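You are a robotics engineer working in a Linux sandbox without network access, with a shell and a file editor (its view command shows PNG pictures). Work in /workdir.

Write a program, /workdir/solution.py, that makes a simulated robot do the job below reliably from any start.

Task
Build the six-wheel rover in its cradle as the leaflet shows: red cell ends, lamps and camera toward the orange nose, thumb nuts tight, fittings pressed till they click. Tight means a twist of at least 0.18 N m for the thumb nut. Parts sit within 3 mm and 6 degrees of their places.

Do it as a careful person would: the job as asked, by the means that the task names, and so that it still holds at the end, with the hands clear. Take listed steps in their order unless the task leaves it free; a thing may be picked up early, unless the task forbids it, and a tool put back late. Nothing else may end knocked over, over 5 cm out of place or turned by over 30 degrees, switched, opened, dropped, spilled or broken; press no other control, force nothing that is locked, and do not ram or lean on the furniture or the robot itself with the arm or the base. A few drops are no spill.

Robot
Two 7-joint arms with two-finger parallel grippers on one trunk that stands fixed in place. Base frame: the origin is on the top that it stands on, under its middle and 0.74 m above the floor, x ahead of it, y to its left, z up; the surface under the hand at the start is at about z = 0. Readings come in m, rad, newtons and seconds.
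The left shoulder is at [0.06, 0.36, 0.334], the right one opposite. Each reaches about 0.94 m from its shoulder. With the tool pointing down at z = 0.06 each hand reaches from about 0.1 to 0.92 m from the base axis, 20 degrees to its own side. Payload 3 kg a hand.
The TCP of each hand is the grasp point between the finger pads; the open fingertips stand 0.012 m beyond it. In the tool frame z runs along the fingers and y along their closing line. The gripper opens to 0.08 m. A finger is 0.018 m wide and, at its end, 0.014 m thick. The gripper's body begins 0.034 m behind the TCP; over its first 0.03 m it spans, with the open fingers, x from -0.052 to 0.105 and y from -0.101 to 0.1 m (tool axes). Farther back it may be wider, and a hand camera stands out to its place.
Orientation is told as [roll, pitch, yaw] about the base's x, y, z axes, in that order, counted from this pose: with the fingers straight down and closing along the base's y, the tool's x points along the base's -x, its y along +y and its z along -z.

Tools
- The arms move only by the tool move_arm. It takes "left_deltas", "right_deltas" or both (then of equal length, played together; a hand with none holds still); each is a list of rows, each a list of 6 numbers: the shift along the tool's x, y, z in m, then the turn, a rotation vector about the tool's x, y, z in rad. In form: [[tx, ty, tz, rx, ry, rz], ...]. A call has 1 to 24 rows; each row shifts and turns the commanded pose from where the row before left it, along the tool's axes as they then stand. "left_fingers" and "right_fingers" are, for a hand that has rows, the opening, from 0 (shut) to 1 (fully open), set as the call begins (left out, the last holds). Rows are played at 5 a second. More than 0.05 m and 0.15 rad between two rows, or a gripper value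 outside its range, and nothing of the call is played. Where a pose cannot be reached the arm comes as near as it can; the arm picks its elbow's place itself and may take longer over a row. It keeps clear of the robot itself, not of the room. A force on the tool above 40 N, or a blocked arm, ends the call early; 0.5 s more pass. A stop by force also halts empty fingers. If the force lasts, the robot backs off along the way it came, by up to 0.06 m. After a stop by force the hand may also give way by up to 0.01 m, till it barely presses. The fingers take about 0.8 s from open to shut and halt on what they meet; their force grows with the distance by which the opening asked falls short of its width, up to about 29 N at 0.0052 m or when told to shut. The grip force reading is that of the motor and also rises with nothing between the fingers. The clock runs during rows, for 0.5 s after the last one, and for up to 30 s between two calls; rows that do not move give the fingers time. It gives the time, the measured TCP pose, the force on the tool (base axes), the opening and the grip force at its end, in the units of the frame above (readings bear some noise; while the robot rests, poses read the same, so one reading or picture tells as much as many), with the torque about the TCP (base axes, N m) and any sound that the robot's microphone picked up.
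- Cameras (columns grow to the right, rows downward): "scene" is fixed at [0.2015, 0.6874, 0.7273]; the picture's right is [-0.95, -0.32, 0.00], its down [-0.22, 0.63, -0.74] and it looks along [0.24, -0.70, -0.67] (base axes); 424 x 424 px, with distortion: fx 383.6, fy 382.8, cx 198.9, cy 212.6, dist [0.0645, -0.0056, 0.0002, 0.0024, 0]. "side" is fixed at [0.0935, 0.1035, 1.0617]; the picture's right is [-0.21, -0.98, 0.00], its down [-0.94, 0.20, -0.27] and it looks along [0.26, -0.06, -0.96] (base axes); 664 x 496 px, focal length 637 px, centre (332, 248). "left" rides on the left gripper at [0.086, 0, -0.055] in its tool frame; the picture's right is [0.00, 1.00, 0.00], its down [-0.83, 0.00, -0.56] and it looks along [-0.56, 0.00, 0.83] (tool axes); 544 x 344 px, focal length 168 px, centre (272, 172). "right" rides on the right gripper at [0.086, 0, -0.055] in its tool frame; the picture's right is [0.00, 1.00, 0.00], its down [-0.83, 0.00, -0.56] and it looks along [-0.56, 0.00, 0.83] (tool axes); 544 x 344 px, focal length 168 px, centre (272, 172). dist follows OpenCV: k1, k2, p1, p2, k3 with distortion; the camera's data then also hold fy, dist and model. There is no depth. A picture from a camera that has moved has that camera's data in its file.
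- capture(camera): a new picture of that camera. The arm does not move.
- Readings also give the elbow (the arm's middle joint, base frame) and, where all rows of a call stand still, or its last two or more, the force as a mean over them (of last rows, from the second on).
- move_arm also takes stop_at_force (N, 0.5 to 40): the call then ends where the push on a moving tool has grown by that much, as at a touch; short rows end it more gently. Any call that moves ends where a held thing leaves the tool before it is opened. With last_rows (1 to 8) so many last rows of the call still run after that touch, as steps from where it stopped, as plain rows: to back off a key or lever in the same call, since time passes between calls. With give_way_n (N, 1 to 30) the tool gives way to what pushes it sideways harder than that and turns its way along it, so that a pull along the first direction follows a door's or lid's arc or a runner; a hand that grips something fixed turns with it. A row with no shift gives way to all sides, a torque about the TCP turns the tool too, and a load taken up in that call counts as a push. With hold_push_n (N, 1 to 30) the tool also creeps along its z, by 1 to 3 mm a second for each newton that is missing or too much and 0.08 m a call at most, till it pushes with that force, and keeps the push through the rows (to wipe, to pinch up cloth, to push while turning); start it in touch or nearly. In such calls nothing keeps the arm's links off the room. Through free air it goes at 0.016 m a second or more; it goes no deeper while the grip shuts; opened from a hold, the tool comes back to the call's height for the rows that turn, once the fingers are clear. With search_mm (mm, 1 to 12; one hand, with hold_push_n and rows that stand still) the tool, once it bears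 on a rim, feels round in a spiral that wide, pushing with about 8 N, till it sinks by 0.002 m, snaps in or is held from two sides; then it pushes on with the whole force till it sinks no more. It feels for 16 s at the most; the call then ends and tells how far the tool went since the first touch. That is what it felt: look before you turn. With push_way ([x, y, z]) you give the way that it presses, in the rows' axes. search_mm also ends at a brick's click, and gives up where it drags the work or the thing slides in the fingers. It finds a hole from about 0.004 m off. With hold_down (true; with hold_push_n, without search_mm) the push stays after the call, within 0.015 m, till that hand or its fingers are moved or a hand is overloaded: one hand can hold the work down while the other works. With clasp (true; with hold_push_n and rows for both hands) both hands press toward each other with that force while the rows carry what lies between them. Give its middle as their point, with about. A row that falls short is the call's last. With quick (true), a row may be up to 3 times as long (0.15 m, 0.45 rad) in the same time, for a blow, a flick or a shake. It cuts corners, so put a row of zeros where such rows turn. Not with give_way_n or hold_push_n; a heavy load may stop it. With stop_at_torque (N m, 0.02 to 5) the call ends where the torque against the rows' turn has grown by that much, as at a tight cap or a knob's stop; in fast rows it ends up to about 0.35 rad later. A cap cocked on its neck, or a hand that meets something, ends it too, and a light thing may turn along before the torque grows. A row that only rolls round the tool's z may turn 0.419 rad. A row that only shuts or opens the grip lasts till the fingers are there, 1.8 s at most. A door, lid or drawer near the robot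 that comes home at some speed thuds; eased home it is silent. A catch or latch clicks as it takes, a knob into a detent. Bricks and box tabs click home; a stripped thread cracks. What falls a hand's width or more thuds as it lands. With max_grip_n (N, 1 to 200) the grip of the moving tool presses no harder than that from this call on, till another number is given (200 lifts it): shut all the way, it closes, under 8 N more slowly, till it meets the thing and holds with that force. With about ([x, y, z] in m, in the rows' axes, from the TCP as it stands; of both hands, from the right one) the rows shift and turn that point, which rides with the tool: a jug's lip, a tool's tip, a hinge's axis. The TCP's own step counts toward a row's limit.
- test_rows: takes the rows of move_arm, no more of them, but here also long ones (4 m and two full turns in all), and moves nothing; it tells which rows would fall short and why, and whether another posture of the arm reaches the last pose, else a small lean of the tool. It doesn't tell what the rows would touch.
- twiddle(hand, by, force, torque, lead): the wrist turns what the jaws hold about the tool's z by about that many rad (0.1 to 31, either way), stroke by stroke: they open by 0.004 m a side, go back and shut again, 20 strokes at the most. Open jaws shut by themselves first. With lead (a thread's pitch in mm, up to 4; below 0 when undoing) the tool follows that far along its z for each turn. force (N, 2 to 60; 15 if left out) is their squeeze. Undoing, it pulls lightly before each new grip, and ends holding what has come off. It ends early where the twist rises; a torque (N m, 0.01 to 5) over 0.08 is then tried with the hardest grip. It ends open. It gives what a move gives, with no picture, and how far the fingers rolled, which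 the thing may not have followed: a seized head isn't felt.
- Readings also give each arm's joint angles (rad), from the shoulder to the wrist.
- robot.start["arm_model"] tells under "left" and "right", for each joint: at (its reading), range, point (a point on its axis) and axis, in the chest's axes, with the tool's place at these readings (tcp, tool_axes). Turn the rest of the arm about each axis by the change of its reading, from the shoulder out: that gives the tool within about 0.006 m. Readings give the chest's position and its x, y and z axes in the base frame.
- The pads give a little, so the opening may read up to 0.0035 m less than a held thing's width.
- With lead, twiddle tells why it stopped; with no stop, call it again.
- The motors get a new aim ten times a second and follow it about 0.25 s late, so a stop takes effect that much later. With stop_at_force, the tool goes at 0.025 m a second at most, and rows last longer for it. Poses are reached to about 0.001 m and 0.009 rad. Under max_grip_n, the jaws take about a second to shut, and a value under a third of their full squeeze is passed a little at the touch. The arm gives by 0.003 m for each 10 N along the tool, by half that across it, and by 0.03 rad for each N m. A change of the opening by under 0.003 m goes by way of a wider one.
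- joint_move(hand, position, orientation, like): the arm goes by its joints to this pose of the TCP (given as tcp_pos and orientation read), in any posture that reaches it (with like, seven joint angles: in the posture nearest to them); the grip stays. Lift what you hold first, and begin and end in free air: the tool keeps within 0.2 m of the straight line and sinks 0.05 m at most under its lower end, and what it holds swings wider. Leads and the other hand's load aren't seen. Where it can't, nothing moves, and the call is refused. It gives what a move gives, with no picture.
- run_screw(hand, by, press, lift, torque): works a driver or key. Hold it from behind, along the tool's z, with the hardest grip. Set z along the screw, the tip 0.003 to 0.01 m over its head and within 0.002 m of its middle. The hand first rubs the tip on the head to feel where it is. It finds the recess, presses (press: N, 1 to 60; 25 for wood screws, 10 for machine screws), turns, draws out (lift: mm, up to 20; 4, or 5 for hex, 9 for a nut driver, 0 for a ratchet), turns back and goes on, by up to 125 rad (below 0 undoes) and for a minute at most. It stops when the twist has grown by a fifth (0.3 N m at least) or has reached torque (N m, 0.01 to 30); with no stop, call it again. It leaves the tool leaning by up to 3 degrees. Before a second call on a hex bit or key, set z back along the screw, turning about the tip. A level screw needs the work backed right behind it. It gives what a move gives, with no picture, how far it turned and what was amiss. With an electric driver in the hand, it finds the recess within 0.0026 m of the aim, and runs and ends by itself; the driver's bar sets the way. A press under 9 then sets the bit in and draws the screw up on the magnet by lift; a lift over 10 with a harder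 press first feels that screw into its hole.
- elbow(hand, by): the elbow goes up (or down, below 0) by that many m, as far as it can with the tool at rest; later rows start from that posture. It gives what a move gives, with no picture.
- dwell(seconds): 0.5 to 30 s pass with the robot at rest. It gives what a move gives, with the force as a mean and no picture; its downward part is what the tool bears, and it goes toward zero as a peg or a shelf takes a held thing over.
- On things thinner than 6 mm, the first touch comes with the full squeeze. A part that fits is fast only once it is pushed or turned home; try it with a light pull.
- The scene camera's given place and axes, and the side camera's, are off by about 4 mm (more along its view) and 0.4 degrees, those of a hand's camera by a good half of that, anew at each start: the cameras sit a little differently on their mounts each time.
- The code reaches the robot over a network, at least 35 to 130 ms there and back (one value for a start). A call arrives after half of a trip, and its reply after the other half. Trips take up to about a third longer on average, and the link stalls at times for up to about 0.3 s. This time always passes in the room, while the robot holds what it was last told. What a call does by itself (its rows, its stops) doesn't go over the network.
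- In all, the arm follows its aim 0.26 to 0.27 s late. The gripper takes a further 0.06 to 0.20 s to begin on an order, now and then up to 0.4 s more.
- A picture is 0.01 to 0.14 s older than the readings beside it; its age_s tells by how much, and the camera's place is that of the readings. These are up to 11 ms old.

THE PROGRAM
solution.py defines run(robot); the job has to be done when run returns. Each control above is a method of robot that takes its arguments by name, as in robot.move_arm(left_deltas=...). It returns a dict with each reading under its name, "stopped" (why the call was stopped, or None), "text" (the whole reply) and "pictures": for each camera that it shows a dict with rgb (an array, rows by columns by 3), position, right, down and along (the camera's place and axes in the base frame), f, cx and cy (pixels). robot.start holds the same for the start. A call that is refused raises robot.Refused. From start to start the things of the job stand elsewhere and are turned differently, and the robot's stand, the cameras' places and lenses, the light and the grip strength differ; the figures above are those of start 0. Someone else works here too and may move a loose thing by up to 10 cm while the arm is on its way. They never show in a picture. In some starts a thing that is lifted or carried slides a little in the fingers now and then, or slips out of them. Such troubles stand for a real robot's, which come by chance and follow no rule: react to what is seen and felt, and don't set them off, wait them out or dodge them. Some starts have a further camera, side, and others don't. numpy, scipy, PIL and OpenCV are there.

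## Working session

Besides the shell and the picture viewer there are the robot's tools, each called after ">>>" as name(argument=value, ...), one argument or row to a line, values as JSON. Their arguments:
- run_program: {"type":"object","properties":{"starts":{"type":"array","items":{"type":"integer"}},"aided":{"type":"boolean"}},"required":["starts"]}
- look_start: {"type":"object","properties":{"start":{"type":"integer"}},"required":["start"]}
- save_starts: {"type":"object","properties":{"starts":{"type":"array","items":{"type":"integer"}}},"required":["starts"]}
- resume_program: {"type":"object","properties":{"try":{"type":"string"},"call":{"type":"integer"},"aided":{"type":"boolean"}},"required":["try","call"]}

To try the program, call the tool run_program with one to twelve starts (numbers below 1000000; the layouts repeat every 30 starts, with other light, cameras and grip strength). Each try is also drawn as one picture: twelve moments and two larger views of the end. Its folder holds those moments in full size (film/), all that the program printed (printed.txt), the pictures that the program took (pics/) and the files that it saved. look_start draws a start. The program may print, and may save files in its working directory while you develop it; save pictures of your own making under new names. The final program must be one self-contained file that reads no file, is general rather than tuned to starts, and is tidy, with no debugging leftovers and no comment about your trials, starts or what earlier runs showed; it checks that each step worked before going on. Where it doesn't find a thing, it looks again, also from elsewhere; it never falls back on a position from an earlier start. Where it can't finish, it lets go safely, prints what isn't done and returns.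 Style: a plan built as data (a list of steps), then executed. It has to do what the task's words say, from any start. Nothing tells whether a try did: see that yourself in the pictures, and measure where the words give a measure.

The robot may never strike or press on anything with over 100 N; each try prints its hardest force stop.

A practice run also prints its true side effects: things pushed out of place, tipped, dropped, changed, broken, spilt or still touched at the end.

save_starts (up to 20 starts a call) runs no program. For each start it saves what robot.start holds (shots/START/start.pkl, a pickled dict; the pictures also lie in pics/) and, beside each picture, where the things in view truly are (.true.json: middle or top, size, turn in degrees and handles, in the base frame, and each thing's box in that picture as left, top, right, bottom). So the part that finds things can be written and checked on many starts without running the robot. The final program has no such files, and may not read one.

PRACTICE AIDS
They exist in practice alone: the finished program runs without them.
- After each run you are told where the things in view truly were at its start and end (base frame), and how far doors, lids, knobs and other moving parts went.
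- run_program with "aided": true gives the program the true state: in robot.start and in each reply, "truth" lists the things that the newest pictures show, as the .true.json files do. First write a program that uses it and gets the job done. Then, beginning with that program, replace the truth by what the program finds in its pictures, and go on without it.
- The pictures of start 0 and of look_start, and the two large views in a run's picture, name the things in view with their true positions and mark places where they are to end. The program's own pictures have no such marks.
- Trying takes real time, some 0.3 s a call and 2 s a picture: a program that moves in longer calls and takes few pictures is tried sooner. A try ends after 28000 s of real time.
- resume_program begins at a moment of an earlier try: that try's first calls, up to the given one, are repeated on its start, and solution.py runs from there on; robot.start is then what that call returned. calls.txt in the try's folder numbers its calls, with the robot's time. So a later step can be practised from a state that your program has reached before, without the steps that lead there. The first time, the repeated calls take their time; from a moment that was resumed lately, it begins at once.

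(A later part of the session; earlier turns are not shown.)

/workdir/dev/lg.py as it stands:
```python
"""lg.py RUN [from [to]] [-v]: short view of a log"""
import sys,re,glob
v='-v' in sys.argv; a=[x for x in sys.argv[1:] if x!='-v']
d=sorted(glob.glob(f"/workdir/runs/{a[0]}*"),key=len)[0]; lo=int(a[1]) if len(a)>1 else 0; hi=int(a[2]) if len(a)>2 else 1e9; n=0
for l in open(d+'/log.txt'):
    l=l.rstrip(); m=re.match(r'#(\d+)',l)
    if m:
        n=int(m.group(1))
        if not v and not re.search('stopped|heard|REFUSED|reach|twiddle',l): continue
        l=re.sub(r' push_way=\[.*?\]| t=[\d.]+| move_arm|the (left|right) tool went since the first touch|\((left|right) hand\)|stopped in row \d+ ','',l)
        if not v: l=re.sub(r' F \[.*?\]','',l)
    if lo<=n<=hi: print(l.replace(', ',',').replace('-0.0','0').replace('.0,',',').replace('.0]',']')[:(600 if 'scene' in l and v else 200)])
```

```bash
cd /workdir && cat src/s9_scene.py src/s6_motion.py
```

```text
from s8_finding import *  # SECTION

# ======================================================================================
# What is where.
# ======================================================================================

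WORK_AREA, WHOLE_TABLE = ((-460, -300), (460, 340)), ((-560, -380), (560, 400))
ACCEPTABLE, SURE_LEAD = 0.3, 12     # merit of a guess, and its lead
SURVEY_POINTS = np.array([(110, -170, 10), (350, -130, 10), (350, 60, 10), (320, 225, 10), (130, 130, 10)], float)


class Scene:
    """All that is known to be on the table."""

    def __init__(self, hands):
        self.hands, self.parts, self.missing = hands, [], list(CONTENTS)
        self.doubted = {}   # missing parts that something unknown may only have hidden, and the pictures that belied them
        self.furniture = Body(Shape(ground_solids() + furniture_solids() + cradle_solids()), pose())
        self.chassis = Body(Shape(chassis_solids()), pose())
        self.robot_shape = Shape(robot_solids([hand.arm.points[0] for hand in hands]))
        self.unseen = [Body(Shape([box('unseen', 470, 330, (0, 100))]), pose())]
        self.bare, self.rooms = Relief().with_bodies([self.furniture]), {}

    @property
    def robot(self):
        return Body(self.robot_shape, self.hands[0].base)

    def lying(self, *without):
        """The parts that are in no hand."""
        return [p for p in self.parts if p not in without and all(p is not hand.load for hand in self.hands)]

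    def loose(self):
        return [p for p in self.lying() if not p.step]

    def room(self, *without, added=()):
        bodies = [self.chassis, *self.lying(*without), *self.unseen, *added]
        key = b''.join(body.place.tobytes() for body in bodies + [self.robot])
        room = self.rooms.pop(key, None) or Room(self.bare.with_bodies(bodies), [self.robot])
        self.rooms = dict(list(self.rooms.items())[-1:] + [(key, room)])
        return room

    def ground(self, without=None):
        return self.bare.with_bodies([self.chassis, *self.lying(without)]).grown(-1, 0)

    def sight(self, view, without=None):
        return Sight(view, [self.furniture, self.chassis, self.robot, *self.lying(without)])

    def cover(self, view, *without):
        """The inverse depth of all else in a picture."""
        bodies = [body for body in (self.furniture, self.chassis, *self.lying()) if body not in without]
        if view.hand.load:
            bodies.append(Body(view.hand.load.shape, view.tool @ view.hand.held))
        return cv2.dilate(view.draw(bodies)[0], np.ones((3, 3), np.uint8))

    def rover(self):
        return [self.chassis] + [part for part in self.parts if part.step]

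    def carrier(self, step):
        """The body that the step's part is to sit on."""
        return next((part for part in self.rover()[1:] if part.kind is step.on), self.chassis)

    def seat(self, step):
        return self.carrier(step).place @ step.seat

    def on_seat(self, step):
        """The loose parts that take up room of the step's seat."""
        seat = self.seat(step)
        return [part for part in self.loose() if np.linalg.norm((part.middle - seat[:3, 3])[:2]) < part.kind.radius + step.kind.radius + 20
                and Relief().with_bodies([part]).grown(2, 2).clearance(seat[None], step.kind.cloud)[0] < 0]

    def measure_rover(self, step, views):
        """Brings the rover's place up to date by the edges of what the step's part is to sit on."""
        bodies = [self.carrier(step)] + [part for part in self.rover()[1:] if part.step.on is step.on]
        shape = Shape([solid for body in bodies for solid in moved(body.shape.solids, body.place)])
        belief = stiffness_at(self.seat(step), (1, 1, 0.15), (0.05, 0.05, 0.5))
        change, support = fit_edges(Body(shape, pose()), views, [self.cover(v, *bodies) for v in views], belief, (5, 3, 2, 1.5), 3)
        if support > 0.25:
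            for body in self.rover():
                body.place = twist(untwist(change) * (1, 1, 0, 0, 0, 1)) @ body.place

    def height_in_seat(self, part, step, views, heights=(0,)):
        """How far the pictures show the part over the step's seat; infinite if it is not in line with that."""
        kind, seat, covers = part.kind, self.seat(step), [self.cover(view, part) for view in views]
        place, support = max((fit_edges(Body(kind.shape, shifted(seat, height * Z)), views, covers, stiffness(1, 2), (5, 4, 3, 2, 1.5))
                              for height in heights), key=lambda fit: fit[1])
        height = (apply(place, kind.middle) - apply(seat, kind.middle))[2]
        shift, turn = kind.apart(shifted(seat, height * Z), place)
        belied = any(self.sight(view, part).belies(Part(kind.shape, place, kind)) for view in views)
        return height if support > 0.3 and shift < 2.2 and turn < 5 * DEG and not belied else np.inf

    def lose(self, part):
        self.parts.remove(part)
        self.missing = sorted(self.missing + [part.kind], key=CONTENTS.index)

    def find_missing(self, views, low, high):
        """Searches the pictures for all that is missing, between two corners."""
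        sights, wanted = [self.sight(view) for view in views], list(self.missing)
        while wanted and sights:
            part = next((p for p, view in self.doubted.items() if p.kind is wanted[0] and not self.sight(view).belies(p)), None)
            if part is None:
                guess = Finder(sights, self.ground()).search(wanted[0], low, high, self.missing)
                if guess is None or guess.merit < ACCEPTABLE:
                    wanted = [kind for kind in wanted if kind is not wanted[0]]
                    continue
                part = Part(guess.kind.shape, guess.place, guess.kind)
            self.parts.append(part)
            self.missing.remove(part.kind)
            self.doubted = {p: view for p, view in self.doubted.items() if p is not part and p.kind in self.missing}
            if part.kind in wanted:
                wanted.remove(part.kind)
            for sight in sights:
                sight.add([part])


def cradle_in(view, shape):
    """The pose at which the shape best matches a picture from high above, and how well it does (-1 to 1)."""
    def grid(xs, ys, z):
        return np.stack(np.meshgrid(np.arange(*xs, 3.0), np.arange(*ys, 3.0), [z]), -1)[:, :, 0]

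    above, field = grid((-165, 166), (-69, 70), 500), grid((-540, 541), (-540, 541), 30)
    solids = shape.cast(above.reshape(-1, 3), np.tile(-Z, (above[..., 0].size, 1)))[1]
    hues = np.array([[1, -1, 0], [0, 0.6, -0.6], [0, 0.1, 0]], np.float32).T
    tones = np.log([rgb for rgb, *_ in PALETTE.values()] + [PALETTE['grey'][0]]).astype(np.float32) @ hues
    template = cv2.blur(tones[colour_numbers(shape.solids)[solids]].reshape(above.shape), (3, 3))
    logs = np.log(view.rgb + np.float32(12)) @ hues
    logs[~view.free] = plain = np.median(logs[view.free], 0)

    def match(yaw):
        pixels = view.project(field @ rot(Z * yaw * DEG).T)[0].astype(np.float32)
        flat = cv2.remap(logs, pixels[..., 0], pixels[..., 1], cv2.INTER_LINEAR, borderValue=plain.tolist())
        flat += np.random.default_rng(0).normal(0, 0.02, flat.shape).astype(np.float32)
        _, likeness, _, (u, v) = cv2.minMaxLoc(cv2.matchTemplate(flat, template, cv2.TM_CCOEFF_NORMED))
        return likeness, yaw, (field[v, u] - above[0, 0]) * (1, 1, 0)

    _, yaw, _ = max(map(match, range(0, 360, 6)), key=lambda found: found[0])
    likeness, yaw, origin = max(map(match, yaw + np.arange(-4, 5)), key=lambda found: found[0])
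    return pose(r=rot(Z * yaw * DEG)) @ pose(origin), likeness


class Lookout:
    """Takes the hands' cameras round and keeps the scene up to date."""

    def __init__(self, mover, scene):
        self.mover, self.scene, self.hands = mover, scene, scene.hands

    def empty_hands(self):
        return [hand for hand in self.hands if hand.load is None]

    def overview(self, hand, aside=50, ahead=400):
        side = np.sign(hand.arm.points[0, 1])
        self.mover.travel(hand, hand.base @ pose((ahead, aside * side, 300), rot(Y * 0.5) @ TOOL_DOWN))
        return hand.look()

    def find_cradle(self):
        """Makes the cradle the origin of the world."""
        shape = Shape(self.scene.furniture.shape.solids + self.scene.chassis.shape.solids)
        for hand, aside, ahead in ((hand, *at) for at in ((50, 400), (250, 450), (120, 480)) for hand in self.hands):
            cradle, likeness = cradle_in(self.overview(hand, aside, ahead), shape)
            if likeness > 0.65:
                for each in self.hands:
                    each.base = inv(cradle) @ each.base
                return
        raise Trouble('the cradle with the chassis is not to be seen')

    def calibrate(self, hand):
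        """Measures the camera's seat against the chassis, and returns the pictures taken for that."""
        end, views = np.sign(hand.base[0, :3] @ hand.arm.points[0]), [self.overview(hand)]
        tools = np.array([tool_pose((30 * end, 30, 140), 0, 43), tool_pose((20, 0, 135), -83, 6),
                          tool_pose((-40 * end, 20, 135), 0, -6), tool_pose((-20, 0, 135), 83, 6)])
        for tool, cost, joints in zip(tools, *self.mover.posture_cost(hand, self.scene.room(), tools)):
            with noting_trouble():
                if np.isfinite(cost):
                    self.mover.travel(hand, tool, joints)
                    views.append(hand.look())
                else:
                    views.append(self.mover.look_at(PLATE_TOP * Z, 200, [hand], seen_from=[v.eye for v in views], slant=30))
        if calibrate(hand, views, Shape(chassis_solids() + cradle_solids())) < 0.4:
            raise Trouble(f'the {hand.name} camera does not show the chassis where it should')
        return views

    def sweep(self, hand, shift=(0, 0, 0), slant=0):
        """Pictures of the hand's half of the table."""
        end, views = np.sign(hand.base[0, :3] @ hand.arm.points[0]), []
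        for point in (SURVEY_POINTS + shift) * (end, 1, 1):
            with noting_trouble():
                views.append(self.mover.look_at(point, 250, [hand], slant=slant))
        return views

    def survey(self):
        self.find_cradle()
        views = [view for hand in self.hands for view in self.calibrate(hand) + self.sweep(hand)]
        self.scene.find_missing(views, *WORK_AREA)
        if self.scene.missing:
            self.search_table(1)
        self.scene.unseen = []

    def search_table(self, rounds=3):
        """Looks all over the table, each time from elsewhere, till nothing is missing."""
        for shift, slant in (((-30, 40, 0), 20), ((50, -50, 0), 0), ((-90, -60, 0), 35))[:rounds]:
            views = []
            for hand in sorted(self.empty_hands(), key=lambda hand: hand in self.mover.parked):
                views += self.sweep(hand, shift, slant)
                self.review(views)
                self.scene.find_missing(views, *WHOLE_TABLE)
                if not self.scene.missing:
                    return

    def review(self, views):
        """Takes the loose parts that the pictures belie for missing, and returns where they were."""
        sights = [self.scene.sight(view) for view in views]
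        gone = {part: sight.view for part in self.scene.loose() for sight in sights if sight.belies(part)}
        for part in gone:
            self.scene.lose(part)
        self.scene.doubted.update(gone)
        return [part.middle for part in gone]

    def search_round(self, point):
        """Looks for what is missing near the point, and then all over the table."""
        views, point = [], point * (1, 1, 0) + 20 * Z
        for slant in (0, 30, 40, 40):
            with noting_trouble():
                views.append(self.mover.look_at(point, 250, self.empty_hands(), seen_from=[v.eye for v in views], slant=slant))
            if len(views) > 1:
                self.review(views[-2:])
                self.scene.find_missing(views, point[:2] - 170, point[:2] + 170)
            if not self.scene.missing:
                return
        self.search_table()

    def close_look(self, part, earlier):
        """One more picture of the part from near by, from another side than the earlier ones."""
        slant = 40 if earlier else 15
        return self.mover.look_at(part.middle, 125 + 1.1 * part.kind.radius, self.empty_hands(), part, [v.eye for v in earlier], slant)

    def inspect(self, part):
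        """Measures a loose part from near by, from as many sides as it takes.  Returns whether all is where it was."""
        views, kind = [], part.kind
        for _ in range(5):
            views.append(self.close_look(part, views))
            gone = self.review(views[-1:])
            if gone:
                self.search_round(np.mean(gone, 0))
                return False
            if len(views) > 1:
                finder = Finder([self.scene.sight(view, part) for view in views], self.scene.ground(part))
                poses = np.r_[[part.place], finder.rough(kind, apply(part.place, kind.marker), finder.sights)[0]]
                guess = finder.best_way_round(kind, poses, finder.sights)
                if guess.merit > ACCEPTABLE:
                    part.place = guess.place
                if guess.merit > CONVINCING - 0.05 * len(views) and guess.lead > SURE_LEAD:
                    break
        if guess.merit > ACCEPTABLE:
            return True
        self.scene.lose(part)
        self.search_round(part.middle)
        return False
from s5_room import *  # SECTION

# ======================================================================================
# Getting about.
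# ======================================================================================

SIGHT_LINE = unit([0, -0.2, 1])     # in the camera's frame: well clear of the fingers
CAREFUL_STEP, GUARD = 20.0, 8.0     # near things: a row's length, and the force that ends a move
DETOURS = np.array(list(itertools.product((0, 80, -80, 160), (0, 110), (20, 80, 180))))    # ahead, to the arm's own side, up
PARKED = np.array([0, -1.1, 0, 2.0, 0, 1.5, 0])     # the hand is high up, and the shoulder shows the table its narrow side
HAND_BALLS = np.array([(0, 0, -63, 52), (0, 77, -57, 26), (0, -77, -57, 26), (90, 0, -70, 18), (0, 40, 6, 10), (0, -40, 6, 10),
                       (0, 0, -140, 52), (0, 0, -230, 58)])     # middles in the tool frame, and radii


def tool_pose(p, yaw=0.0, pitch=0.0):
    """A tool that points down with its camera toward the robot, then pitched and turned by so many degrees."""
    return pose(p, rot(Z * (90 + yaw) * DEG) @ rot(Y * pitch * DEG) @ TOOL_DOWN)


def to_segment(points, a, b):
    along = ((points - a) @ (b - a) / np.sum((b - a) ** 2)).clip(0, 1)
    return np.linalg.norm(points - a - along[..., None] * (b - a), axis=-1)


class Mover:
    """Takes the hands through the free air, one at a time while the other waits aside."""

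    def __init__(self, robot, hands, scene):
        self.robot, self.hands, self.scene = robot, hands, scene
        self.parked = set()
        self.barred, self.misses = [], []   # poses that a hand did not get to, and those at which it got no hold

    def park(self, hand):
        if hand not in self.parked:
            self.travel(hand, hand.base @ hand.arm.forward(PARKED[None])[2][0], PARKED, alone=False)
            self.parked.add(hand)

    def travel(self, hand, goal, joints=None, alone=True):
        """Takes the hand to the goal, over all that stands between."""
        if alone:
            for other in self.hands:
                if other is not hand:
                    self.park(other)
        self.parked.discard(hand)
        try:
            self.cross_over(hand, goal, hand.reach(goal[None])[0][0] if joints is None else joints)
        except Trouble:
            if not hand.slipped:
                self.barred.append((hand, goal))
            raise

    def cross_over(self, hand, goal, joints):
        def care(tool, relief):
            return {'stop_at_force': GUARD} if relief.clearance(tool[None], points)[0] < 0 else {'step': CAREFUL_STEP}

        room, points = self.scene.room(), hand.points()
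        direct = (gap(hand.pose, goal)[0] < 130 and np.abs(joints - hand.joints).max() < 0.5
                  and room.easy.clearance(between(hand.pose, goal, np.linspace(0, 1, 14)), points).min() > 0)
        if not direct:
            start, end = (self.above(hand, t, max(0, 3 - room.aloft.clearance(t[None], points)[0])) for t in (hand.pose, goal))
            if gap(start, hand.pose)[0] > 2:
                self.glide(hand, [start], **care(hand.pose, room.easy))
            self.swing(hand, self.route(hand, room, hand.joints, hand.reach(end[None], joints)[0][0]))
        if gap(hand.pose, goal)[0] > 4:
            self.glide(hand, [goal], **care(goal, room.wide))

    def glide(self, hand, waypoints, **options):
        """A move that has to arrive; if it does not, the hand goes back the way it came."""
        poses = hand.divided(waypoints, ROW_SHIFT)
        if not hand.move(waypoints, **options):
            trouble = Trouble(f'the {hand.name} hand did not arrive ({hand.stopped})')
            shifts, turns = gap(np.array(poses), hand.pose)
            if not hand.slipped:
                hand.move(poses[:max(1, np.argmin(shifts + 200 * turns))][::-1], stop_at_force=GUARD)
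            raise trouble

    def swing(self, hand, postures):
        """Moves the joints evenly through the postures; if the robot will not, the tool takes the same way by rows."""
        stages = [postures[0]] + [stage for leg in itertools.pairwise(postures) for stage in self.stages(hand, *leg)]
        for k, joints in enumerate(stages[1:]):
            if not hand.swing(joints):
                path = np.concatenate([np.linspace(*leg, 7)[1:] for leg in itertools.pairwise(stages[k:])])
                return self.glide(hand, hand.base @ hand.arm.forward(path)[2])
            if hand.stopped:
                raise Trouble(f'the {hand.name} hand was stopped ({hand.stopped})')

    def stages(self, hand, first, last):
        """Divides a move of the joints till the tool keeps near a straight line; else the robot picks a way of its own."""
        path = np.linspace(first, last, 15)
        points = hand.arm.forward(path)[2][:, :3, 3]
        off_line = points - np.linspace(points[0], points[-1], 15)
        if np.linalg.norm(off_line, axis=1).max() > 140 or (points[:, 2] < points[[0, -1], 2].min() - 35).any():
            return self.stages(hand, first, path[7]) + self.stages(hand, path[7], last)
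        return [last]

    def route(self, hand, room, first, last):
        """Postures from the first to the last, between which neither the hand, its load nor the arm comes near anything."""
        def spares(path):
            over_things = room.aloft.clearance(hand.base @ hand.arm.forward(path)[2], points)
            return np.c_[over_things, room.limb_clearance(hand, path), self.spare_in_posture(hand, path) - 15]

        def is_free(a, b):
            spare = spares(np.linspace(a, b, 25))
            return (spare > np.linspace(*spare[[0, -1]].clip(max=0), 25) - 6).all()

        points = hand.points()
        if is_free(first, last):
            return [first, last]
        seeds = np.repeat(np.linspace(first, last, 3), len(DETOURS), 0)
        detours = np.tile(DETOURS * (1, np.sign(hand.arm.points[0, 1]), 1), (3, 1))
        vias, reached = hand.arm.inverse(pose(detours) @ hand.arm.forward(seeds)[2], seeds)
        postures = np.r_[[first, last], vias[reached & (spares(vias).min(1) > 0)]]
        efforts = 0.6 + np.linalg.norm(postures[:, None] - postures, axis=2)
        queue, visited = [(0.0, 0.0, [0])], set()
        while queue:
            _, effort, way = heapq.heappop(queue)
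            if way[-1] not in visited and (len(way) == 1 or is_free(*postures[way[-2:]])):
                if way[-1] == 1:
                    return postures[way]
                visited.add(way[-1])
                for k, more in enumerate(effort + efforts[way[-1]]):
                    heapq.heappush(queue, (more + efforts[k, 1] * (k != 1), more, way + [k]))
        raise Trouble(f'there is no free way for the {hand.name} hand')

    def posture_cost(self, hand, room, tools):
        """How awkward each pose is for the arm (infinite if it cannot take it), and the joint angles for it."""
        cost, joints = np.full(len(tools), np.inf), np.zeros((len(tools), 7))
        local = inv(hand.base) @ tools
        stretch = np.linalg.norm(local[:, :3, 3] - WRIST_BEHIND * local[:, :3, 2] - hand.arm.points[0], axis=1)
        near = np.nonzero((stretch > 240) & (stretch < 810) & (self.spare_room(hand, local) > 0))[0]
        if len(near):
            joints[near], reached = hand.reach(tools[near])
            spares = np.array([hand.arm.room(joints[near]) / 0.35, self.spare_in_posture(hand, joints[near]) / 25,
                               room.limb_clearance(hand, joints[near]) / 25])
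            cost[near] = np.where(reached & (spares.min(0) > 0), 0.8 * ((1 - spares).clip(0) ** 2).sum(0), np.inf)
        for barred_hand, barred in self.barred:
            if barred_hand is hand:
                shift, turn = gap(barred, tools)
                cost += 3 * np.exp(-(shift / 90) ** 2 - (turn / 0.4) ** 2)
        return np.where(cost < 5, cost, np.inf), joints

    def spare_room(self, hand, tools, arm_balls=()):
        """How much nearer the robot lets a hand, and balls on its arm, come to the arms' feet and columns, to the
        shoulder of the arm that waits and to the pole between them.  All in the robot's base frame."""
        balls = np.concatenate([apply(tools, HAND_BALLS[:, :3]), *arm_balls], 1)
        radii, own = np.r_[HAND_BALLS[:, 3], [55] * len(arm_balls)], hand.arm.points[0]
        other, flat = own * (1, -1, 1), np.array([1, 1, 0])
        capsules = [(shoulder * flat + 62 * Z, shoulder * flat + 113 * Z, 111) for shoulder in (own, other)]
        capsules += [(own * flat, own, 90), (other * flat, other, 80), (other - 80 * Y, other + 80 * Y, 75), (35 * X, 340 * Z - 75 * X, 38)]
        return np.min([(to_segment(balls, a, b) - radius - radii).min(1) for a, b, radius in capsules], 0)

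    def spare_in_posture(self, hand, joints):
        points, axes, tools = hand.arm.forward(joints)
        wrist = [points[:, 5:6] + 60 * side * axes[:, 5:6] for side in BOTH]
        forearm = [points[:, 3:4] + f * (points[:, 5:6] - points[:, 3:4]) for f in (0, 0.3, 0.55, 0.8)]
        return self.spare_room(hand, tools, wrist + forearm)

    def above(self, hand, tool, height):
        """The pose so much higher, and as much farther from the nearer foot as that takes."""
        local = inv(hand.base) @ tool
        foot = hand.arm.points[0] * (1, np.sign(local[1, 3] * hand.arm.points[0, 1]), 0)
        away = unit((local[:3, 3] - foot) * (1, 1, 0))
        poses = shifted(local, np.r_[[0 * Z], height * Z + np.outer(np.arange(0, 1.2 * height + 1, 3), away)])
        spare = self.spare_room(hand, poses)
        return hand.base @ poses[1 + np.argmax(spare[1:].clip(max=min(spare[0], 15)))]

    def look_at(self, point, distance, hands, subject=None, seen_from=(), slant=0.0):
        """A picture of the point from about that distance and slant, from another side than those given."""
        for _ in range(3):
            hand, tool, joints = self.vantage(point, distance, hands, subject, seen_from, slant)
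            with noting_trouble():
                self.travel(hand, tool, joints)
                return hand.look()
        raise Trouble('no camera gets to look there')

    def vantage(self, point, distance, hands, subject, seen_from, slant):
        ways = np.array([tool_pose((0, 0, 0), yaw, pitch) for yaw in range(0, 360, 30) for pitch in (-40, -20, 0, 23, 45)])
        options = []
        for hand in hands:
            room, cameras = self.scene.room(), ways @ hand.mount
            sights = np.tile(cameras[:, :3, :3] @ SIGHT_LINE, (2, 1))
            lengths = np.repeat([distance, 1.35 * distance], len(ways))
            tools = pose(point - lengths[:, None] * sights - np.tile(cameras[:, :3, 3], (2, 1))) @ np.tile(ways, (2, 1, 1))
            cost, joints = self.posture_cost(hand, room, tools)
            cost[room.wide.clearance(tools, hand.points()) < 0] = np.inf
            on_the_way = point - np.linspace(12, distance, 40)[:, None, None] * sights
            cost += 1.5 * (on_the_way[..., 2] < self.scene.room(subject).tight.at(on_the_way)).any(0)
            cost += 0.4 * (lengths > distance) + 1.5 * (np.arccos(-sights[:, 2].clip(-1, 1)) - slant * DEG) ** 2
            cost += 0.12 * np.abs(joints - hand.joints).max(1) + 0.3 * (hand in self.parked)
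            for eye in seen_from:
                cost += 1.5 * np.exp(-(np.linalg.norm(sights - unit(point - eye), axis=1) / 0.5) ** 2)
            options += [(c, hand, t, q) for c, t, q in zip(cost, tools, joints) if np.isfinite(c)]
        if not options:
            raise Trouble('no camera can be brought to look there')
        return min(options, key=lambda option: option[0])[1:]
```

```bash
cd /workdir && cat src/s5_room.py; cat dev/harness.py; cat dev/sm.py dev/ins.py; grep -n "def \|^class " src/s1_geometry.py src/s3_vision.py src/s8_finding.py
```

```text
from s4_arm import *  # SECTION

# ======================================================================================
# Keeping clear of things.
# ======================================================================================

LIMB_RADIUS, PALM_RADIUS = 75.0, 118.0
CRUISING_HEIGHT, LEAST_PLAY = 75.0, 1.3
STEADY = 3.0    # how far a centre of mass may seem to overhang before the thing is taken to tip


class Relief:
    """The height of the highest thing over each cell of the table."""
    CORNER, SIZE = np.array([-750, -480]), np.array([1500, 980])

    def __init__(self, heights=None, cell=1):
        self.heights, self.cell = np.zeros(self.SIZE, np.float32) if heights is None else heights, cell

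    def with_bodies(self, bodies):
        heights = self.heights.copy()
        for body in bodies:
            normals = body.shape.normals @ body.place[:3, :3].T
            offsets = body.shape.offsets + normals @ (body.place[:3, 3] - np.r_[self.CORNER, 0])
            corners = apply(body.place, body.shape.corners)[..., :2] - self.CORNER
            for solid, planes, corner in zip(body.shape.solids, np.dstack([normals, offsets]).astype(np.float32), corners):
                (i0, j0), (i1, j1) = np.array([corner.min(0), corner.max(0) + 1]).clip(0, self.SIZE).astype(int)
                xs, ys = np.arange(i0, i1, dtype=np.float32)[:, None] + 0.5, np.arange(j0, j1, dtype=np.float32) + 0.5
                top, bottom = np.inf, -np.inf
                for a, b, c, d in planes[:None if solid.is_round else 6]:
                    z = (d - a * xs - b * ys) / (c if abs(c) > 1e-4 else 1e-4)
                    top, bottom = (np.minimum(top, z), bottom) if c >= -1e-4 else (top, np.maximum(bottom, z))
                np.maximum(heights[i0:i1, j0:j1], np.where(top > bottom, top, 0), out=heights[i0:i1, j0:j1])
        return Relief(heights)

    def grown(self, aside, up):
        """With everything made wider and higher by so many mm; narrower if aside is below 0."""
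        change = cv2.dilate if aside > 0 else cv2.erode
        return Relief(change(self.heights, np.ones((2 * abs(aside) + 1,) * 2, np.uint8)) + np.float32(up))

    def for_balls(self, radius, cell=10):
        """How low the middle of a ball may come."""
        coarse = self.grown(cell // 2, 0).heights[cell // 2::cell, cell // 2::cell]
        reach = cell * np.arange(-int(radius // cell), int(radius // cell) + 1)
        cap = radius ** 2 - reach[:, None] ** 2 - reach ** 2
        return Relief(ndimage.grey_dilation(coarse, footprint=cap > 0, structure=np.sqrt(cap.clip(0)), mode='nearest'), cell)

    def at(self, points):
        i, j = (((points[..., k] - self.CORNER[k]) / self.cell).astype(np.intp) for k in range(2))
        return self.heights[i.clip(0, self.heights.shape[0] - 1), j.clip(0, self.heights.shape[1] - 1)]

    def clearance(self, poses, points):
        """For each pose, how far the lowest of the points that ride on it stays above the relief."""
        out = [np.zeros(0)]
        for k in range(0, len(poses), 200):
            placed = apply(poses[k:k + 200], points if points.ndim == 2 else points[k:k + 200])
            out.append((placed[..., 2] - self.at(placed)).min(-1))
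        return np.concatenate(out)

    def lowered(self, poses, points):
        """The poses, raised or lowered till the points touch the relief."""
        return pose(-self.clearance(poses, points)[:, None] * Z) @ poses

    def toppled(self, poses, points, balance):
        """The poses, tipped a little way as a thing with this centre of mass would, and lowered."""
        ways = ring(np.arange(8) * np.pi / 4)
        placed, centres = apply(poses, points), poses[:, :3, :3] @ balance + poses[:, :3, 3]
        gaps, arms = (placed[..., 2] - self.at(placed)).astype(np.float32), (placed - centres[:, None]).astype(np.float32)
        tips = np.zeros((len(poses), 3))
        for angle in (0.16, 0.12, 0.08, 0.05, 0.03, 0.015):
            steps = np.r_[[np.zeros(3)], angle * ways]
            drops = (steps + (1 - np.cos(angle)) * Z * steps.any(1)[:, None]).astype(np.float32) @ arms.transpose(0, 2, 1)
            best = ((drops - gaps[:, None]).max(2) + STEADY * np.linalg.norm(steps, axis=1)).argmin(1)
            gaps, tips = gaps - drops[np.arange(len(poses)), best], tips + steps[best]
            arms = arms @ rot(np.cross(Z, steps)).astype(np.float32).transpose(0, 2, 1)[best]
        return self.lowered(pose(centres, rot(np.cross(Z, tips))) @ pose(-centres) @ poses, points)


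class Room:
    """The free space that a relief leaves to the robot."""

    def __init__(self, relief, robot_bodies):
        self.limbs = relief.for_balls(LIMB_RADIUS)
        self.wide = relief.grown(14, 14)
        self.aloft = Relief(self.wide.heights.clip(CRUISING_HEIGHT))
        relief = relief.with_bodies(robot_bodies)
        self.tight, self.easy = relief.grown(1, 0.8), relief.grown(4, 2.5)

    def limb_clearance(self, hand, joints):
        """How far the arm stays from the things on the table, the wall and the shelf on it."""
        points, _, tools = hand.arm.forward(joints)
        forearm = [points[:, 3] + f * (points[:, 4] - points[:, 3]) for f in (0, 0.3, 0.55, 0.8, 1)]
        wrist = [tools[:, :3, 3] - back * tools[:, :3, 2] for back in (WRIST_BEHIND, WRIST_BEHIND + 40, 70)]
        balls = apply(hand.base, np.stack(forearm + wrist, 1))
        _, y, z = np.moveaxis(balls, -1, 0)
        to_shelf = np.hypot((SHELF_FRONT - y).clip(0), np.maximum(SHELF_FOOT - z, z - SHELF_TOP).clip(0))
        behind = np.minimum(to_shelf, WALL - y) - np.r_[[LIMB_RADIUS] * 7, PALM_RADIUS]
        return np.minimum((z - self.limbs.at(balls))[:, :-1].min(1), behind.min(1))

    def hand_cost(self, tools, widths):
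        """How cramped the hand is at these poses and on its way there, with the fingers about things of these
        widths; infinite where it would touch something."""
        def fingers(relief, chosen, play, back=0, every=1):
            points = finger_points(widths[chosen], widths[chosen] + 2 * play, every)
            return relief.clearance(tools[chosen] @ pose(-back * Z), points)

        cost = np.full(len(tools), np.inf)
        for left in np.array_split(np.arange(len(tools)), len(tools) // 400 + 1):
            for back, every in ((0, 11), (0, 1), (22, 3), (45, 3)):
                left = left[fingers(self.tight, left, LEAST_PLAY, back, every) > 0]
                left = left[self.tight.clearance(tools[left] @ pose(-back * Z), PALM_POINTS[::every]) > 0]
            cost[left] = (0.3 * (-fingers(self.easy, left, 3) / 6).clip(0, 1) + 0.6 * (fingers(self.tight, left, 2.5) < 0)
                          + 0.3 * (-self.wide.clearance(tools[left], PALM_POINTS) / 20).clip(0, 1)
                          + 0.9 * (-self.easy.clearance(tools[left], PALM_POINTS) / 2).clip(0, 1))
        return cost

    def play(self, tool, width):
        """How far each finger may stand off a thing of this width."""
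        for play in (9, 7, 5.5, 4, 3, 2):
            points = finger_points(width, min(width + 2.4 * play, FULL_OPENING))
            if self.tight.clearance(tool @ pose(-np.outer((0, 11, 22, 45), Z)), points).min() > 0:
                return play
        return LEAST_PLAY
"""development harness: logs, snapshots, resume"""
import sys,re,os,json,pickle,builtins,traceback,resource,io; sys.path[:0]=['/workdir/src','/workdir/dev']
os.environ['OMP_NUM_THREADS']=os.environ['OPENBLAS_NUM_THREADS']='1'
import s12_job,s11_handling,s9_scene,s8_finding,s10_planning
from s12_job import *
from rec import *
np.set_printoptions(suppress=True,precision=2,linewidth=200)
KINDS=list(dict.fromkeys(CONTENTS))
def shared(robot): return [robot]+KINDS+[k.shape for k in KINDS]+PLAN
def dump(obj,robot,path):
    ids={id(o):i for i,o in enumerate(shared(robot))}
    class P(pickle.Pickler):
        def persistent_id(s,o): return ids.get(id(o))
    P(open(path,'wb')).dump(obj)
def restore(robot,path):
    class U(pickle.Unpickler):
        def persistent_load(s,i): return shared(robot)[i]
    job=U(open(path,'rb')).load(); sc=job.scene; sc.bare=Relief().with_bodies([sc.furniture]); return job
def snapshot(job,rb):
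    sc=job.scene; bare,rooms=sc.bare,sc.rooms; sc.bare,sc.rooms=None,{}
    dump(job,rb,f'snap_{rb.n}.pkl'); sc.bare,sc.rooms=bare,rooms
I=lambda v:np.round(v).astype(int).tolist()
tl=lambda T:np.arccos(-T[2,2].clip(-1,1))/DEG
def tw(T): return (untwist(T)/[1,1,1,DEG,DEG,DEG]).round(1).tolist()
def watch(cls,name,before=None,after=None):
    fn=getattr(cls,name)
    def w(*a,**k):
        if before: before(*a,**k)
        r=fn(*a,**k)
        if after: after(r,*a,**k)
        return r
    setattr(cls,name,w)
def instrument(rb):
    say=rb.say
    def fitlog(r,body,views,*a,**k):
        who=sys._getframe(2).f_code.co_name.replace('<genexpr>','seat'); P=views[-1].tool if who=='fitted' else pose(apply(body.place,body.shape.centres.mean(0)))
        say('  fit',who,'sup %.2f'%r[1],tw(inv(P)@r[0]@inv(body.place)@P))
    watch(s11_handling,'fit_edges',after=fitlog)
    watch(Job,'advance',before=lambda j,st:(snapshot(j,rb),say(f'== #{rb.n} {st} cpu {time.process_time():.0f}')))
    watch(Finder,'best_way_round',after=lambda g,*a:sys._getframe(2).f_code.co_name=='inspect' and say('  guess',g.kind.name,I(apply(g.place,g.kind.middle)),'up',g.place[2,:3].round(2),'m %.2f s %.2f lead %.0f'%(g.match,g.support,min(g.lead,999))))
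    def pre(sc,*a): rb.had=list(sc.parts)
    watch(Scene,'find_missing',before=pre,after=lambda r,sc,*a:say('  scene +',[(p.kind.name,I(p.middle)) for p in sc.parts if p not in rb.had],'missing',[k.name for k in sc.missing]))
    watch(Scene,'lose',before=lambda sc,p:say('  lose',p.kind.name,I(p.middle),sys._getframe(2).f_code.co_name))
    ch=lambda c:f'{c.hand.name} c={c.cost:.2f} tilt {tl(c.tool):.0f} w={c.width:.1f} g={I((inv(c.place)@c.tool)[:3,3])} at {I(c.place[:3,3])} up {c.place[2,:3].round(2)}'
    watch(Handler,'take',before=lambda s,p,c:say('> take',p.kind.name,ch(c)))
    watch(Handler,'put_down',before=lambda s,h,c:say('> put',ch(c)))
    watch(Handler,'shove',before=lambda s,p,c:say('> shove',p.kind.name,ch(c),I(c.stroke)))
    watch(Handler,'offer',before=lambda s,h,st,c:say('> offer',ch(c)))
    watch(s9_scene,'fit_edges',after=fitlog)
    watch(Scene,'height_in_seat',after=lambda r,*a,**k:say('  height %.1f'%r))
    watch(Mover,'route',after=lambda r,m,h,*a:len(r)>2 and say('  route via',len(r)-2))
    def ins(s,h,st,tool,*a): rb.goal=(h,tool); say('> insert from',(h.pose-tool)[:3,3].round(1))
    watch(Handler,'insert',before=ins,after=lambda r,*a:setattr(rb,'goal',None))
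    rb.goal=None
    watch(Hand,'move',after=lambda r,h,*a,**k:rb.goal and say('  rel',(h.pose-rb.goal[1])[:3,3].round(1),'F',h.force.round(1),'T',h.torque.round(2)))
    watch(Handler,'tighten',after=lambda r,s,h,tool:say('  tight',r,(h.pose-tool)[:3,3].round(1)))
def make(resume=None,until=None):
    def run(robot):
        rb=Rec(robot); out=builtins.print; instrument(rb); notes=[]
        def quiet(*a,**k):
            if 'file' in k: return out(*a,**k)
            rb.say('!!',*a); notes.append(' '.join(map(str,a)))
        builtins.print=quiet
        try:
            if resume:
                d,n=resume; job=restore(rb,f'/workdir/runs/{d}/snap_{n}.pkl'); rb.n=n
                for h in job.hands:
                    if 'left_tcp_pos' in robot.start: h.note(robot.start)
                try:
                    for step in job.not_done()[:until]: job.carry_out(step)
                except Trouble as t: print('Giving up',t)
                if not until: job.finish()
            else: s12_job.run(rb)
        except Exception: rb.say(traceback.format_exc()); notes.append('CRASH '+traceback.format_exc().strip().split('\n')[-1])
        finally: builtins.print=out
        done=sum(n.startswith('Done') for n in notes); rest=[n for n in notes if not n.startswith(('Done','Not done'))]
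        msg=f'done {done} troubles {len(rest)} t={rb.t:.0f} cpu {time.process_time():.0f} mem {resource.getrusage(0).ru_maxrss//1024} '+(rest[-1][:100] if rest and done<19 else '')
        rb.say('END',msg); print(msg)
    return run
"""sm.py RUN: one line of troubles per try"""
import sys,glob,re
for d in sorted(glob.glob(f'/workdir/runs/{sys.argv[1]}_*')):
    n=0; out=[]
    for l in open(d+'/log.txt'):
        m=re.match(r'#(\d+)',l); n=int(m.group(1)) if m else n
        if l.startswith('!!') and not l.startswith(('!! Done','!! Not done')): out.append(f'  #{n} '+re.sub(r'In step \d+, | at x = | mm|; the commanded.*|stopped \(\w+ hand\): |Going on without that: ',' ',l[3:].strip())[:130])
        elif m and re.search(r'heard: (?!snap( \||$))',l): out.append(f'  #{n} '+l[l.index('heard'):].strip()[:40])
        elif l.startswith(('END','Traceback','> shove')): out.append(f'  #{n} '+l.strip()[:110])
    print(d.split('/')[-1]); print('\n'.join(out if len(out)<16 else out[:11]+['  ...']+out[-4:]))
"""ins.py RUNS...: table of insertions"""
import sys,glob,re,collections
T=collections.defaultdict(list)
for pat in sys.argv[2:]:
  for d in sorted(glob.glob(f'/workdir/runs/{pat}*')):
    cur=None; kind=''; hold=''; n=0
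    for l in open(d+'/log.txt'):
        m=re.match(r'#(\d+)',l); n=int(m.group(1)) if m else n
        if l.startswith('=='): kind=re.search(r'step \d+, (.*) at',l).group(1).replace('blue ','').replace('yellow ',''); cur=None
        elif l.startswith('> offer'): m=re.search(r'(left|right).*tilt (\d+) w=([\d.]+)',l); hold=f'{m.group(1)[0]} t{m.group(2)} w{float(m.group(3)):.0f}'
        elif l.startswith('> insert'): cur=[f"{d.split('start')[-1]}#{n}",hold]; T[kind].append(cur)
        elif cur is not None:
            if l.startswith('  rel'): cur.append('('+','.join('%.1f'%float(x) for x in re.search(r'\[(.*?)\]',l).group(1).split())+')')
            elif l.startswith('  height'): cur.append('h'+l.split()[1])
            elif l.startswith('  tight'): cur.append(l.strip())
            elif l.startswith('#'):
                if 'heard' in l: cur.append(re.search(r'heard: ([^|]*)',l).group(1).strip())
                if 'limit at 40' in l: cur.append('40N')
for k,v in T.items():
    if sys.argv[1]=='all' or k in sys.argv[1]:
        print(k)
        for c in v: print('  ',' '.join(c))
src/s1_geometry.py:21:def unit(v):
src/s1_geometry.py:26:def rot(rotvec):
src/s1_geometry.py:30:def rotvec(matrix):
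src/s1_geometry.py:34:def pose(p=(0, 0, 0), r=np.eye(3)):
src/s1_geometry.py:41:def inv(t):
src/s1_geometry.py:46:def apply(t, points):
src/s1_geometry.py:50:def shifted(t, by):
src/s1_geometry.py:54:def twist(x):
src/s1_geometry.py:59:def untwist(t):
src/s1_geometry.py:63:def gap(a, b):
src/s1_geometry.py:69:def between(a, b, fractions):
src/s1_geometry.py:76:def frame(z, y_hint):
src/s1_geometry.py:83:def sphere_points(n):
src/s1_geometry.py:89:def ring(angles):
src/s1_geometry.py:94:class Solid:
src/s1_geometry.py:102:    def planes(self):
src/s1_geometry.py:113:    def outline(self, eye, step):
src/s1_geometry.py:136:    def surface(self, step):
src/s1_geometry.py:141:        def cells(half):
src/s1_geometry.py:168:def box(colour, xs, ys, zs, sharp=True):
src/s1_geometry.py:174:def rod(colour, radius, span, at=(0, 0), axis=2, sharp=True):
src/s1_geometry.py:181:def moved(solids, t):
src/s1_geometry.py:185:class Shape:
src/s1_geometry.py:188:    def __init__(self, solids):
src/s1_geometry.py:199:    def cast(self, origins, rays):
src/s1_geometry.py:218:    def depth_inside(self, points):
src/s1_geometry.py:222:    def outline(self, eye, step):
src/s1_geometry.py:227:    def surface(self, step):
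src/s1_geometry.py:237:    def cloud(self, step):
src/s3_vision.py:9:class Body:
src/s3_vision.py:15:def camera_pose(picture):
src/s3_vision.py:20:class View:
src/s3_vision.py:23:    def __init__(self, hand, picture):
src/s3_vision.py:32:    def camera(self):
src/s3_vision.py:36:    def eye(self):
src/s3_vision.py:40:    def tool(self):
src/s3_vision.py:43:    def clear_of_gripper(self):
src/s3_vision.py:49:    def pixels(self, points):
src/s3_vision.py:54:    def project(self, points):
src/s3_vision.py:57:    def rays(self, pixels):
src/s3_vision.py:60:    def read(self, image, pixels):
src/s3_vision.py:65:    def draw(self, bodies):
src/s3_vision.py:90:    def edges_of(self, body, cover, spacing):
src/s3_vision.py:112:    def across(self, to_camera, points, tangents):
src/s3_vision.py:116:    def edge_rows(self, to_camera, edges, reach):
src/s3_vision.py:127:    def nearest_edge(self, pixels, across, reach):
src/s3_vision.py:147:def stiffness(shift, turn):
src/s3_vision.py:152:def stiffness_at(pivot, shift, turn):
src/s3_vision.py:159:def robust_step(rows, prior, drift, reach):
src/s3_vision.py:169:def fit_edges(body, views, covers, belief, reaches=(4, 3, 2, 1.5), spacing=2.0):
src/s3_vision.py:183:def calibrate(hand, views, shape):
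src/s8_finding.py:12:def colour_misfits(logs):
src/s8_finding.py:26:class Sight:
src/s8_finding.py:29:    def __init__(self, view, bodies):
src/s8_finding.py:35:    def add(self, bodies):
src/s8_finding.py:50:    def marks(self, colours, v, u):
src/s8_finding.py:53:    def spot(self, points):
src/s8_finding.py:60:    def shows(self, point, radius):
src/s8_finding.py:65:    def score(self, kind, poses):
src/s8_finding.py:74:    def favours(self, kind, a, b):
src/s8_finding.py:84:    def belies(self, part):
src/s8_finding.py:94:    def tally(self, kind, place):
src/s8_finding.py:108:class Guess:
src/s8_finding.py:118:    def merit(self):
src/s8_finding.py:122:class Finder:
src/s8_finding.py:125:    def __init__(self, sights, ground):
src/s8_finding.py:128:    def likely_spots(self, kind, low, high, count):
src/s8_finding.py:148:    def sights_of(self, point, radius, count=5):
src/s8_finding.py:152:    def climb(self, kind, poses, sights, shift, turn, rounds, keep):
src/s8_finding.py:154:        def judge(candidates):
src/s8_finding.py:173:    def rough(self, kind, spot, sights):
src/s8_finding.py:181:    def judged(self, kind, place, sights, support, doubt=0.0):
src/s8_finding.py:193:    def polish(self, kind, place, sights):
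src/s8_finding.py:195:        def fitted(start, lift, lean, reaches):
src/s8_finding.py:210:    def best_way_round(self, kind, poses, sights):
src/s8_finding.py:224:    def search(self, kind, low, high, others=(), count=6):
```

```bash
cd /workdir && python dev/lg.py 030_start3 160 170 -v | cut -c1-330; python dev/lg.py 030_start14 218 231 -v | cut -c1-330; sed -n 92,100p src/s1_geometry.py; sed -n 166,243p src/s1_geometry.py
```

```text
#160 right=1 stop_at_force=16.0 -> [361.6,-440.1,63.2] F [0.2,-0.1,0.1] op 33.4
> offer right c=0.05 tilt 0 w=33.6 g=[0,5,24] at [-1,36,36] up [0. 0. 1.]
#161 right=3 -> [362.4,-440.4,114.6] F [0.6,1,-1.3] op 33.4
  route via 1
#162 joint_move  -> [437.2,-273.6,140.2] F [-0.6,0,0.1] op 33.4
#163 joint_move  -> [390.6,-49.7,119.3] F [-0.2,0.2,-1] op 33.4
#164 right=2 -> [392.5,-49.3,98.2] F [0.1,-0.4,-0.2] op 33.4
#165 pic 50 right
  fit fitted sup 0.72 [0.8,0,0,-0.1,1,0.1]
  fit fitted sup 0.74 [1.3,0,-0.6,-0.1,0.9,0.2]
  fit measure_rover sup 0.62 [0,-0.1,0.1,0,0,-0.1]
#166 right=1 stop_at_force=8.0 -> [388.4,-48.7,78.1] F [0.1,-0.3,-0.9] op 33.4 : force
#167 right=1 stop_at_force=8.0 -> [394.4,-49.5,98.9] F [0.9,0.6,-0.4] op 33.4
!! In step 3,blue wheel at x = 0 mm: the right hand did not arrive (stopped in row 1 (right hand): the force on the tool changed by as much as was asked; the commanded pose now lies on the row's line,
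== #167 step 3,blue wheel at x = 0 mm cpu 48
> put right c=0.44 tilt 0 w=33.6 g=[0,5,24] at [-22,-156,17] up [0. 0. 1.]
#168 right=2 -> [394.1,-49.9,117.7] F [-0.3,-0.3,-0.6] op 33.4
#169 joint_move  -> [191.5,-32.3,119.2] F [0.2,0.2,-0.9] op 33.4
#170 right=3 -> [190.3,-32.6,60.3] F [0.9,0.3,-0.5] op 33.4
#218 right=1 stop_at_force=8.0 -> [290,36.9,116.9] F [-0.3,-0.8,-0.6] op 19.1
#219 pic 62 right
  fit fitted sup 0.51 [-0.1,0,0,0,-0.2,0]
  fit fitted sup 0.54 [0.9,0,-0.5,0.8,-0.7,0.2]
  fit measure_rover sup 0.65 [0.3,-0.3,0,0,0,-0.1]
#220 right=1 stop_at_force=8.0 -> [289.6,36.1,91.5] F [-0.6,1.1,0.9] op 19.1
#221 pic 63 right
  fit fitted sup 0.47 [0,0,0,0,-0.3,0]
  fit fitted sup 0.50 [-1.4,0.1,1.6,0.4,0.2,-0.1]
  fit measure_rover sup 0.62 [0.1,0.1,0,0,0,0]
> insert from [-0.2  0.6 14.3]
#222 right=2 stop_at_force=7.0 -> [287.9,36.6,85.8] F [0,-0.2,0.9] op 19.1 : force
  rel [-0.7 -1.1  8.6] F [ 0.2 -0.   0.9] T [01  0.1   0.05]
#223 right=5 hold_push_n=20.0 search_mm=4 -> [283.2,34.3,82.5] F [-3.1,-2.7,10] op 19.5 : [0046,0027,0033]
  rel [ 1.6 -5.9  5.3] F [ 2.7 -3.1 10. ] T [ 0.12  0.02 07]
#224 right=1 stop_at_force=16.0 -> [283.2,34.2,99.9] F [-0.1,0.1,-0.2] op 19.5
> offer right c=0.41 tilt 16 w=18.0 g=[5,26,41] at [69,-35,36] up [0. 0. 1.]
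#225 right=1 stop_at_force=8.0 -> [285.4,34,136.6] F [0.3,0.2,-1] op 19.5
#226 joint_move  -> [289.4,35.9,136] F [0.1,0.5,-0.6] op 19.5
#227 right=1 stop_at_force=8.0 -> [287.4,36.5,117.7] F [-0.1,0,-1] op 19.5
#228 pic 64 right
  fit fitted sup 0.20 [-0.3,0,0,0.1,-0.6,-0.1]
  fit fitted sup 0.53 [1.5,-0.3,-0.9,0.8,-7.4,-1.4]
  fit measure_rover sup 0.67 [-0.9,-0.7,0,0,0,0.2]
#229 right=1 stop_at_force=8.0 -> [288.1,37.9,97.3] F [1.1,0.3,1.7] op 19.5 : force
#230 right=1 stop_at_force=8.0 -> [286.8,36.1,117] F [-0.4,-0.3,-0.8] op 19.5
!! In step 4,yellow wheel at x = 70 mm: the right hand did not arrive (stopped in row 1 (right hand): the force on the tool changed by as much as was asked; the commanded pose now lies on the row's li
== #230 step 4,yellow wheel at x = 70 mm cpu 50
> put right c=0.42 tilt 23 w=18.0 g=[6,26,40] at [69,-172,17] up [0. 0. 1.]
#231 right=1 -> [287.5,36.8,135.5] F [-0.1,0.8,-0.7] op 19.5

@dataclass
class Solid:
    """A box (size: half edges) or a cone about its z (size: lower radius, upper radius, half length)."""
    colour: str
    place: np.ndarray
    size: np.ndarray
    is_round: bool = False
    sharp: bool = True      # its outline is exact enough to measure by


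def box(colour, xs, ys, zs, sharp=True):
    """A box between the given bounds; a single number stands for minus to plus that much."""
    bounds = np.array([np.sort(b) if np.ndim(b) else (-b, b) for b in (xs, ys, zs)], float)
    return Solid(colour, pose(bounds.mean(1)), np.diff(bounds)[:, 0] / 2, False, sharp)


def rod(colour, radius, span, at=(0, 0), axis=2, sharp=True):
    """A cylinder, or with two radii a cone, along an axis; at gives its two other coordinates."""
    axes = np.roll(np.eye(3), 2 - axis, axis=1)
    size = np.r_[np.broadcast_to(radius, 2), (span[1] - span[0]) / 2]
    return Solid(colour, pose(np.insert(np.array(at, float), axis, np.mean(span)), axes), size, True, sharp)


def moved(solids, t):
    return [Solid(s.colour, t @ s.place, s.size, s.is_round, s.sharp) for s in solids]


class Shape:
    """A rigid thing made of solids."""

    def __init__(self, solids):
        self.solids = solids
        self.normals, self.offsets = (np.array(c, np.float32) for c in zip(*(s.planes() for s in solids)))
        self.centres = np.array([s.place[:3, 3] for s in solids])
        self.radii = np.array([np.hypot(max(s.size[:2]), s.size[2]) * 1.03 if s.is_round
                               else np.linalg.norm(s.size) for s in solids])
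        signs = np.array(list(itertools.product((-1, 1), repeat=3)))
        halves = [np.r_[[max(s.size[:2]) * 1.03] * 2, s.size[2]] if s.is_round else s.size for s in solids]
        self.corners = np.array([apply(s.place, signs * half) for s, half in zip(solids, halves)])
        self.cache = {}

    def cast(self, origins, rays):
        """First hit of each unit ray: its distance (inf if none), the solid (-1) and the normal there."""
        origins = np.broadcast_to(origins, rays.shape)
        along = rays @ self.centres.T - (origins * rays).sum(1)[:, None]
        apart = ((origins ** 2).sum(1)[:, None] - 2 * origins @ self.centres.T + (self.centres ** 2).sum(1))
        ray, solid = np.nonzero((apart - along ** 2 < self.radii ** 2) & (along > -self.radii))
        normals = self.normals[solid]
        slope = np.einsum('nkj,nj->nk', normals, rays[ray].astype(np.float32))
        room = self.offsets[solid] - np.einsum('nkj,nj->nk', normals, origins[ray].astype(np.float32))
        t = room / np.where(np.abs(slope) < 1e-7, np.float32(1e-7), slope)
        entering = slope <= -1e-7
        entries = np.where(entering, t, -np.inf)
        face, entry = entries.argmax(1), entries.max(1)
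        hit = np.nonzero((entry > 0) & (entry < np.where(entering, np.inf, t).min(1)))[0]
        hit = hit[np.argsort(-entry[hit])]
        depth, index, normal = np.full(len(rays), np.inf), np.full(len(rays), -1), np.zeros(rays.shape)
        depth[ray[hit]], index[ray[hit]], normal[ray[hit]] = entry[hit], solid[hit], normals[hit, face[hit]]
        return depth, index, normal

    def depth_inside(self, points):
        """How deep each point lies in the shape; below 0 outside."""
        return np.max([(d - points @ n.T).min(1) for n, d in zip(self.normals, self.offsets)], 0)

    def outline(self, eye, step):
        parts = [(*s.outline(eye, step), i) for i, s in enumerate(self.solids) if s.sharp]
        return (np.concatenate([p for p, _, _ in parts]), np.concatenate([t for _, t, _ in parts]),
                np.concatenate([np.full(len(p), i) for p, _, i in parts]))

    def surface(self, step):
        """Outer surface samples: points, normals, areas and the solids they lie on."""
        if ('surface', step) not in self.cache:
            parts = [s.surface(step) for s in self.solids]
            owner = np.concatenate([np.full(len(p[0]), i) for i, p in enumerate(parts)])
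            p, n, area = (np.concatenate(column) for column in zip(*parts))
            outer = self.depth_inside(p + 0.05 * n) < 0
            self.cache['surface', step] = p[outer], n[outer], area[outer], owner[outer]
        return self.cache['surface', step]

    def cloud(self, step):
        """Points that cover its faces and edges, for keeping clear of it."""
        if ('cloud', step) not in self.cache:
            edges = np.concatenate([s.outline(1e3 * X, step)[0] for s in self.solids])
            points = np.r_[edges[self.depth_inside(edges) < 0.2], self.surface(step * 1.5)[0]]
            self.cache['cloud', step] = points
        return self.cache['cloud', step]
```

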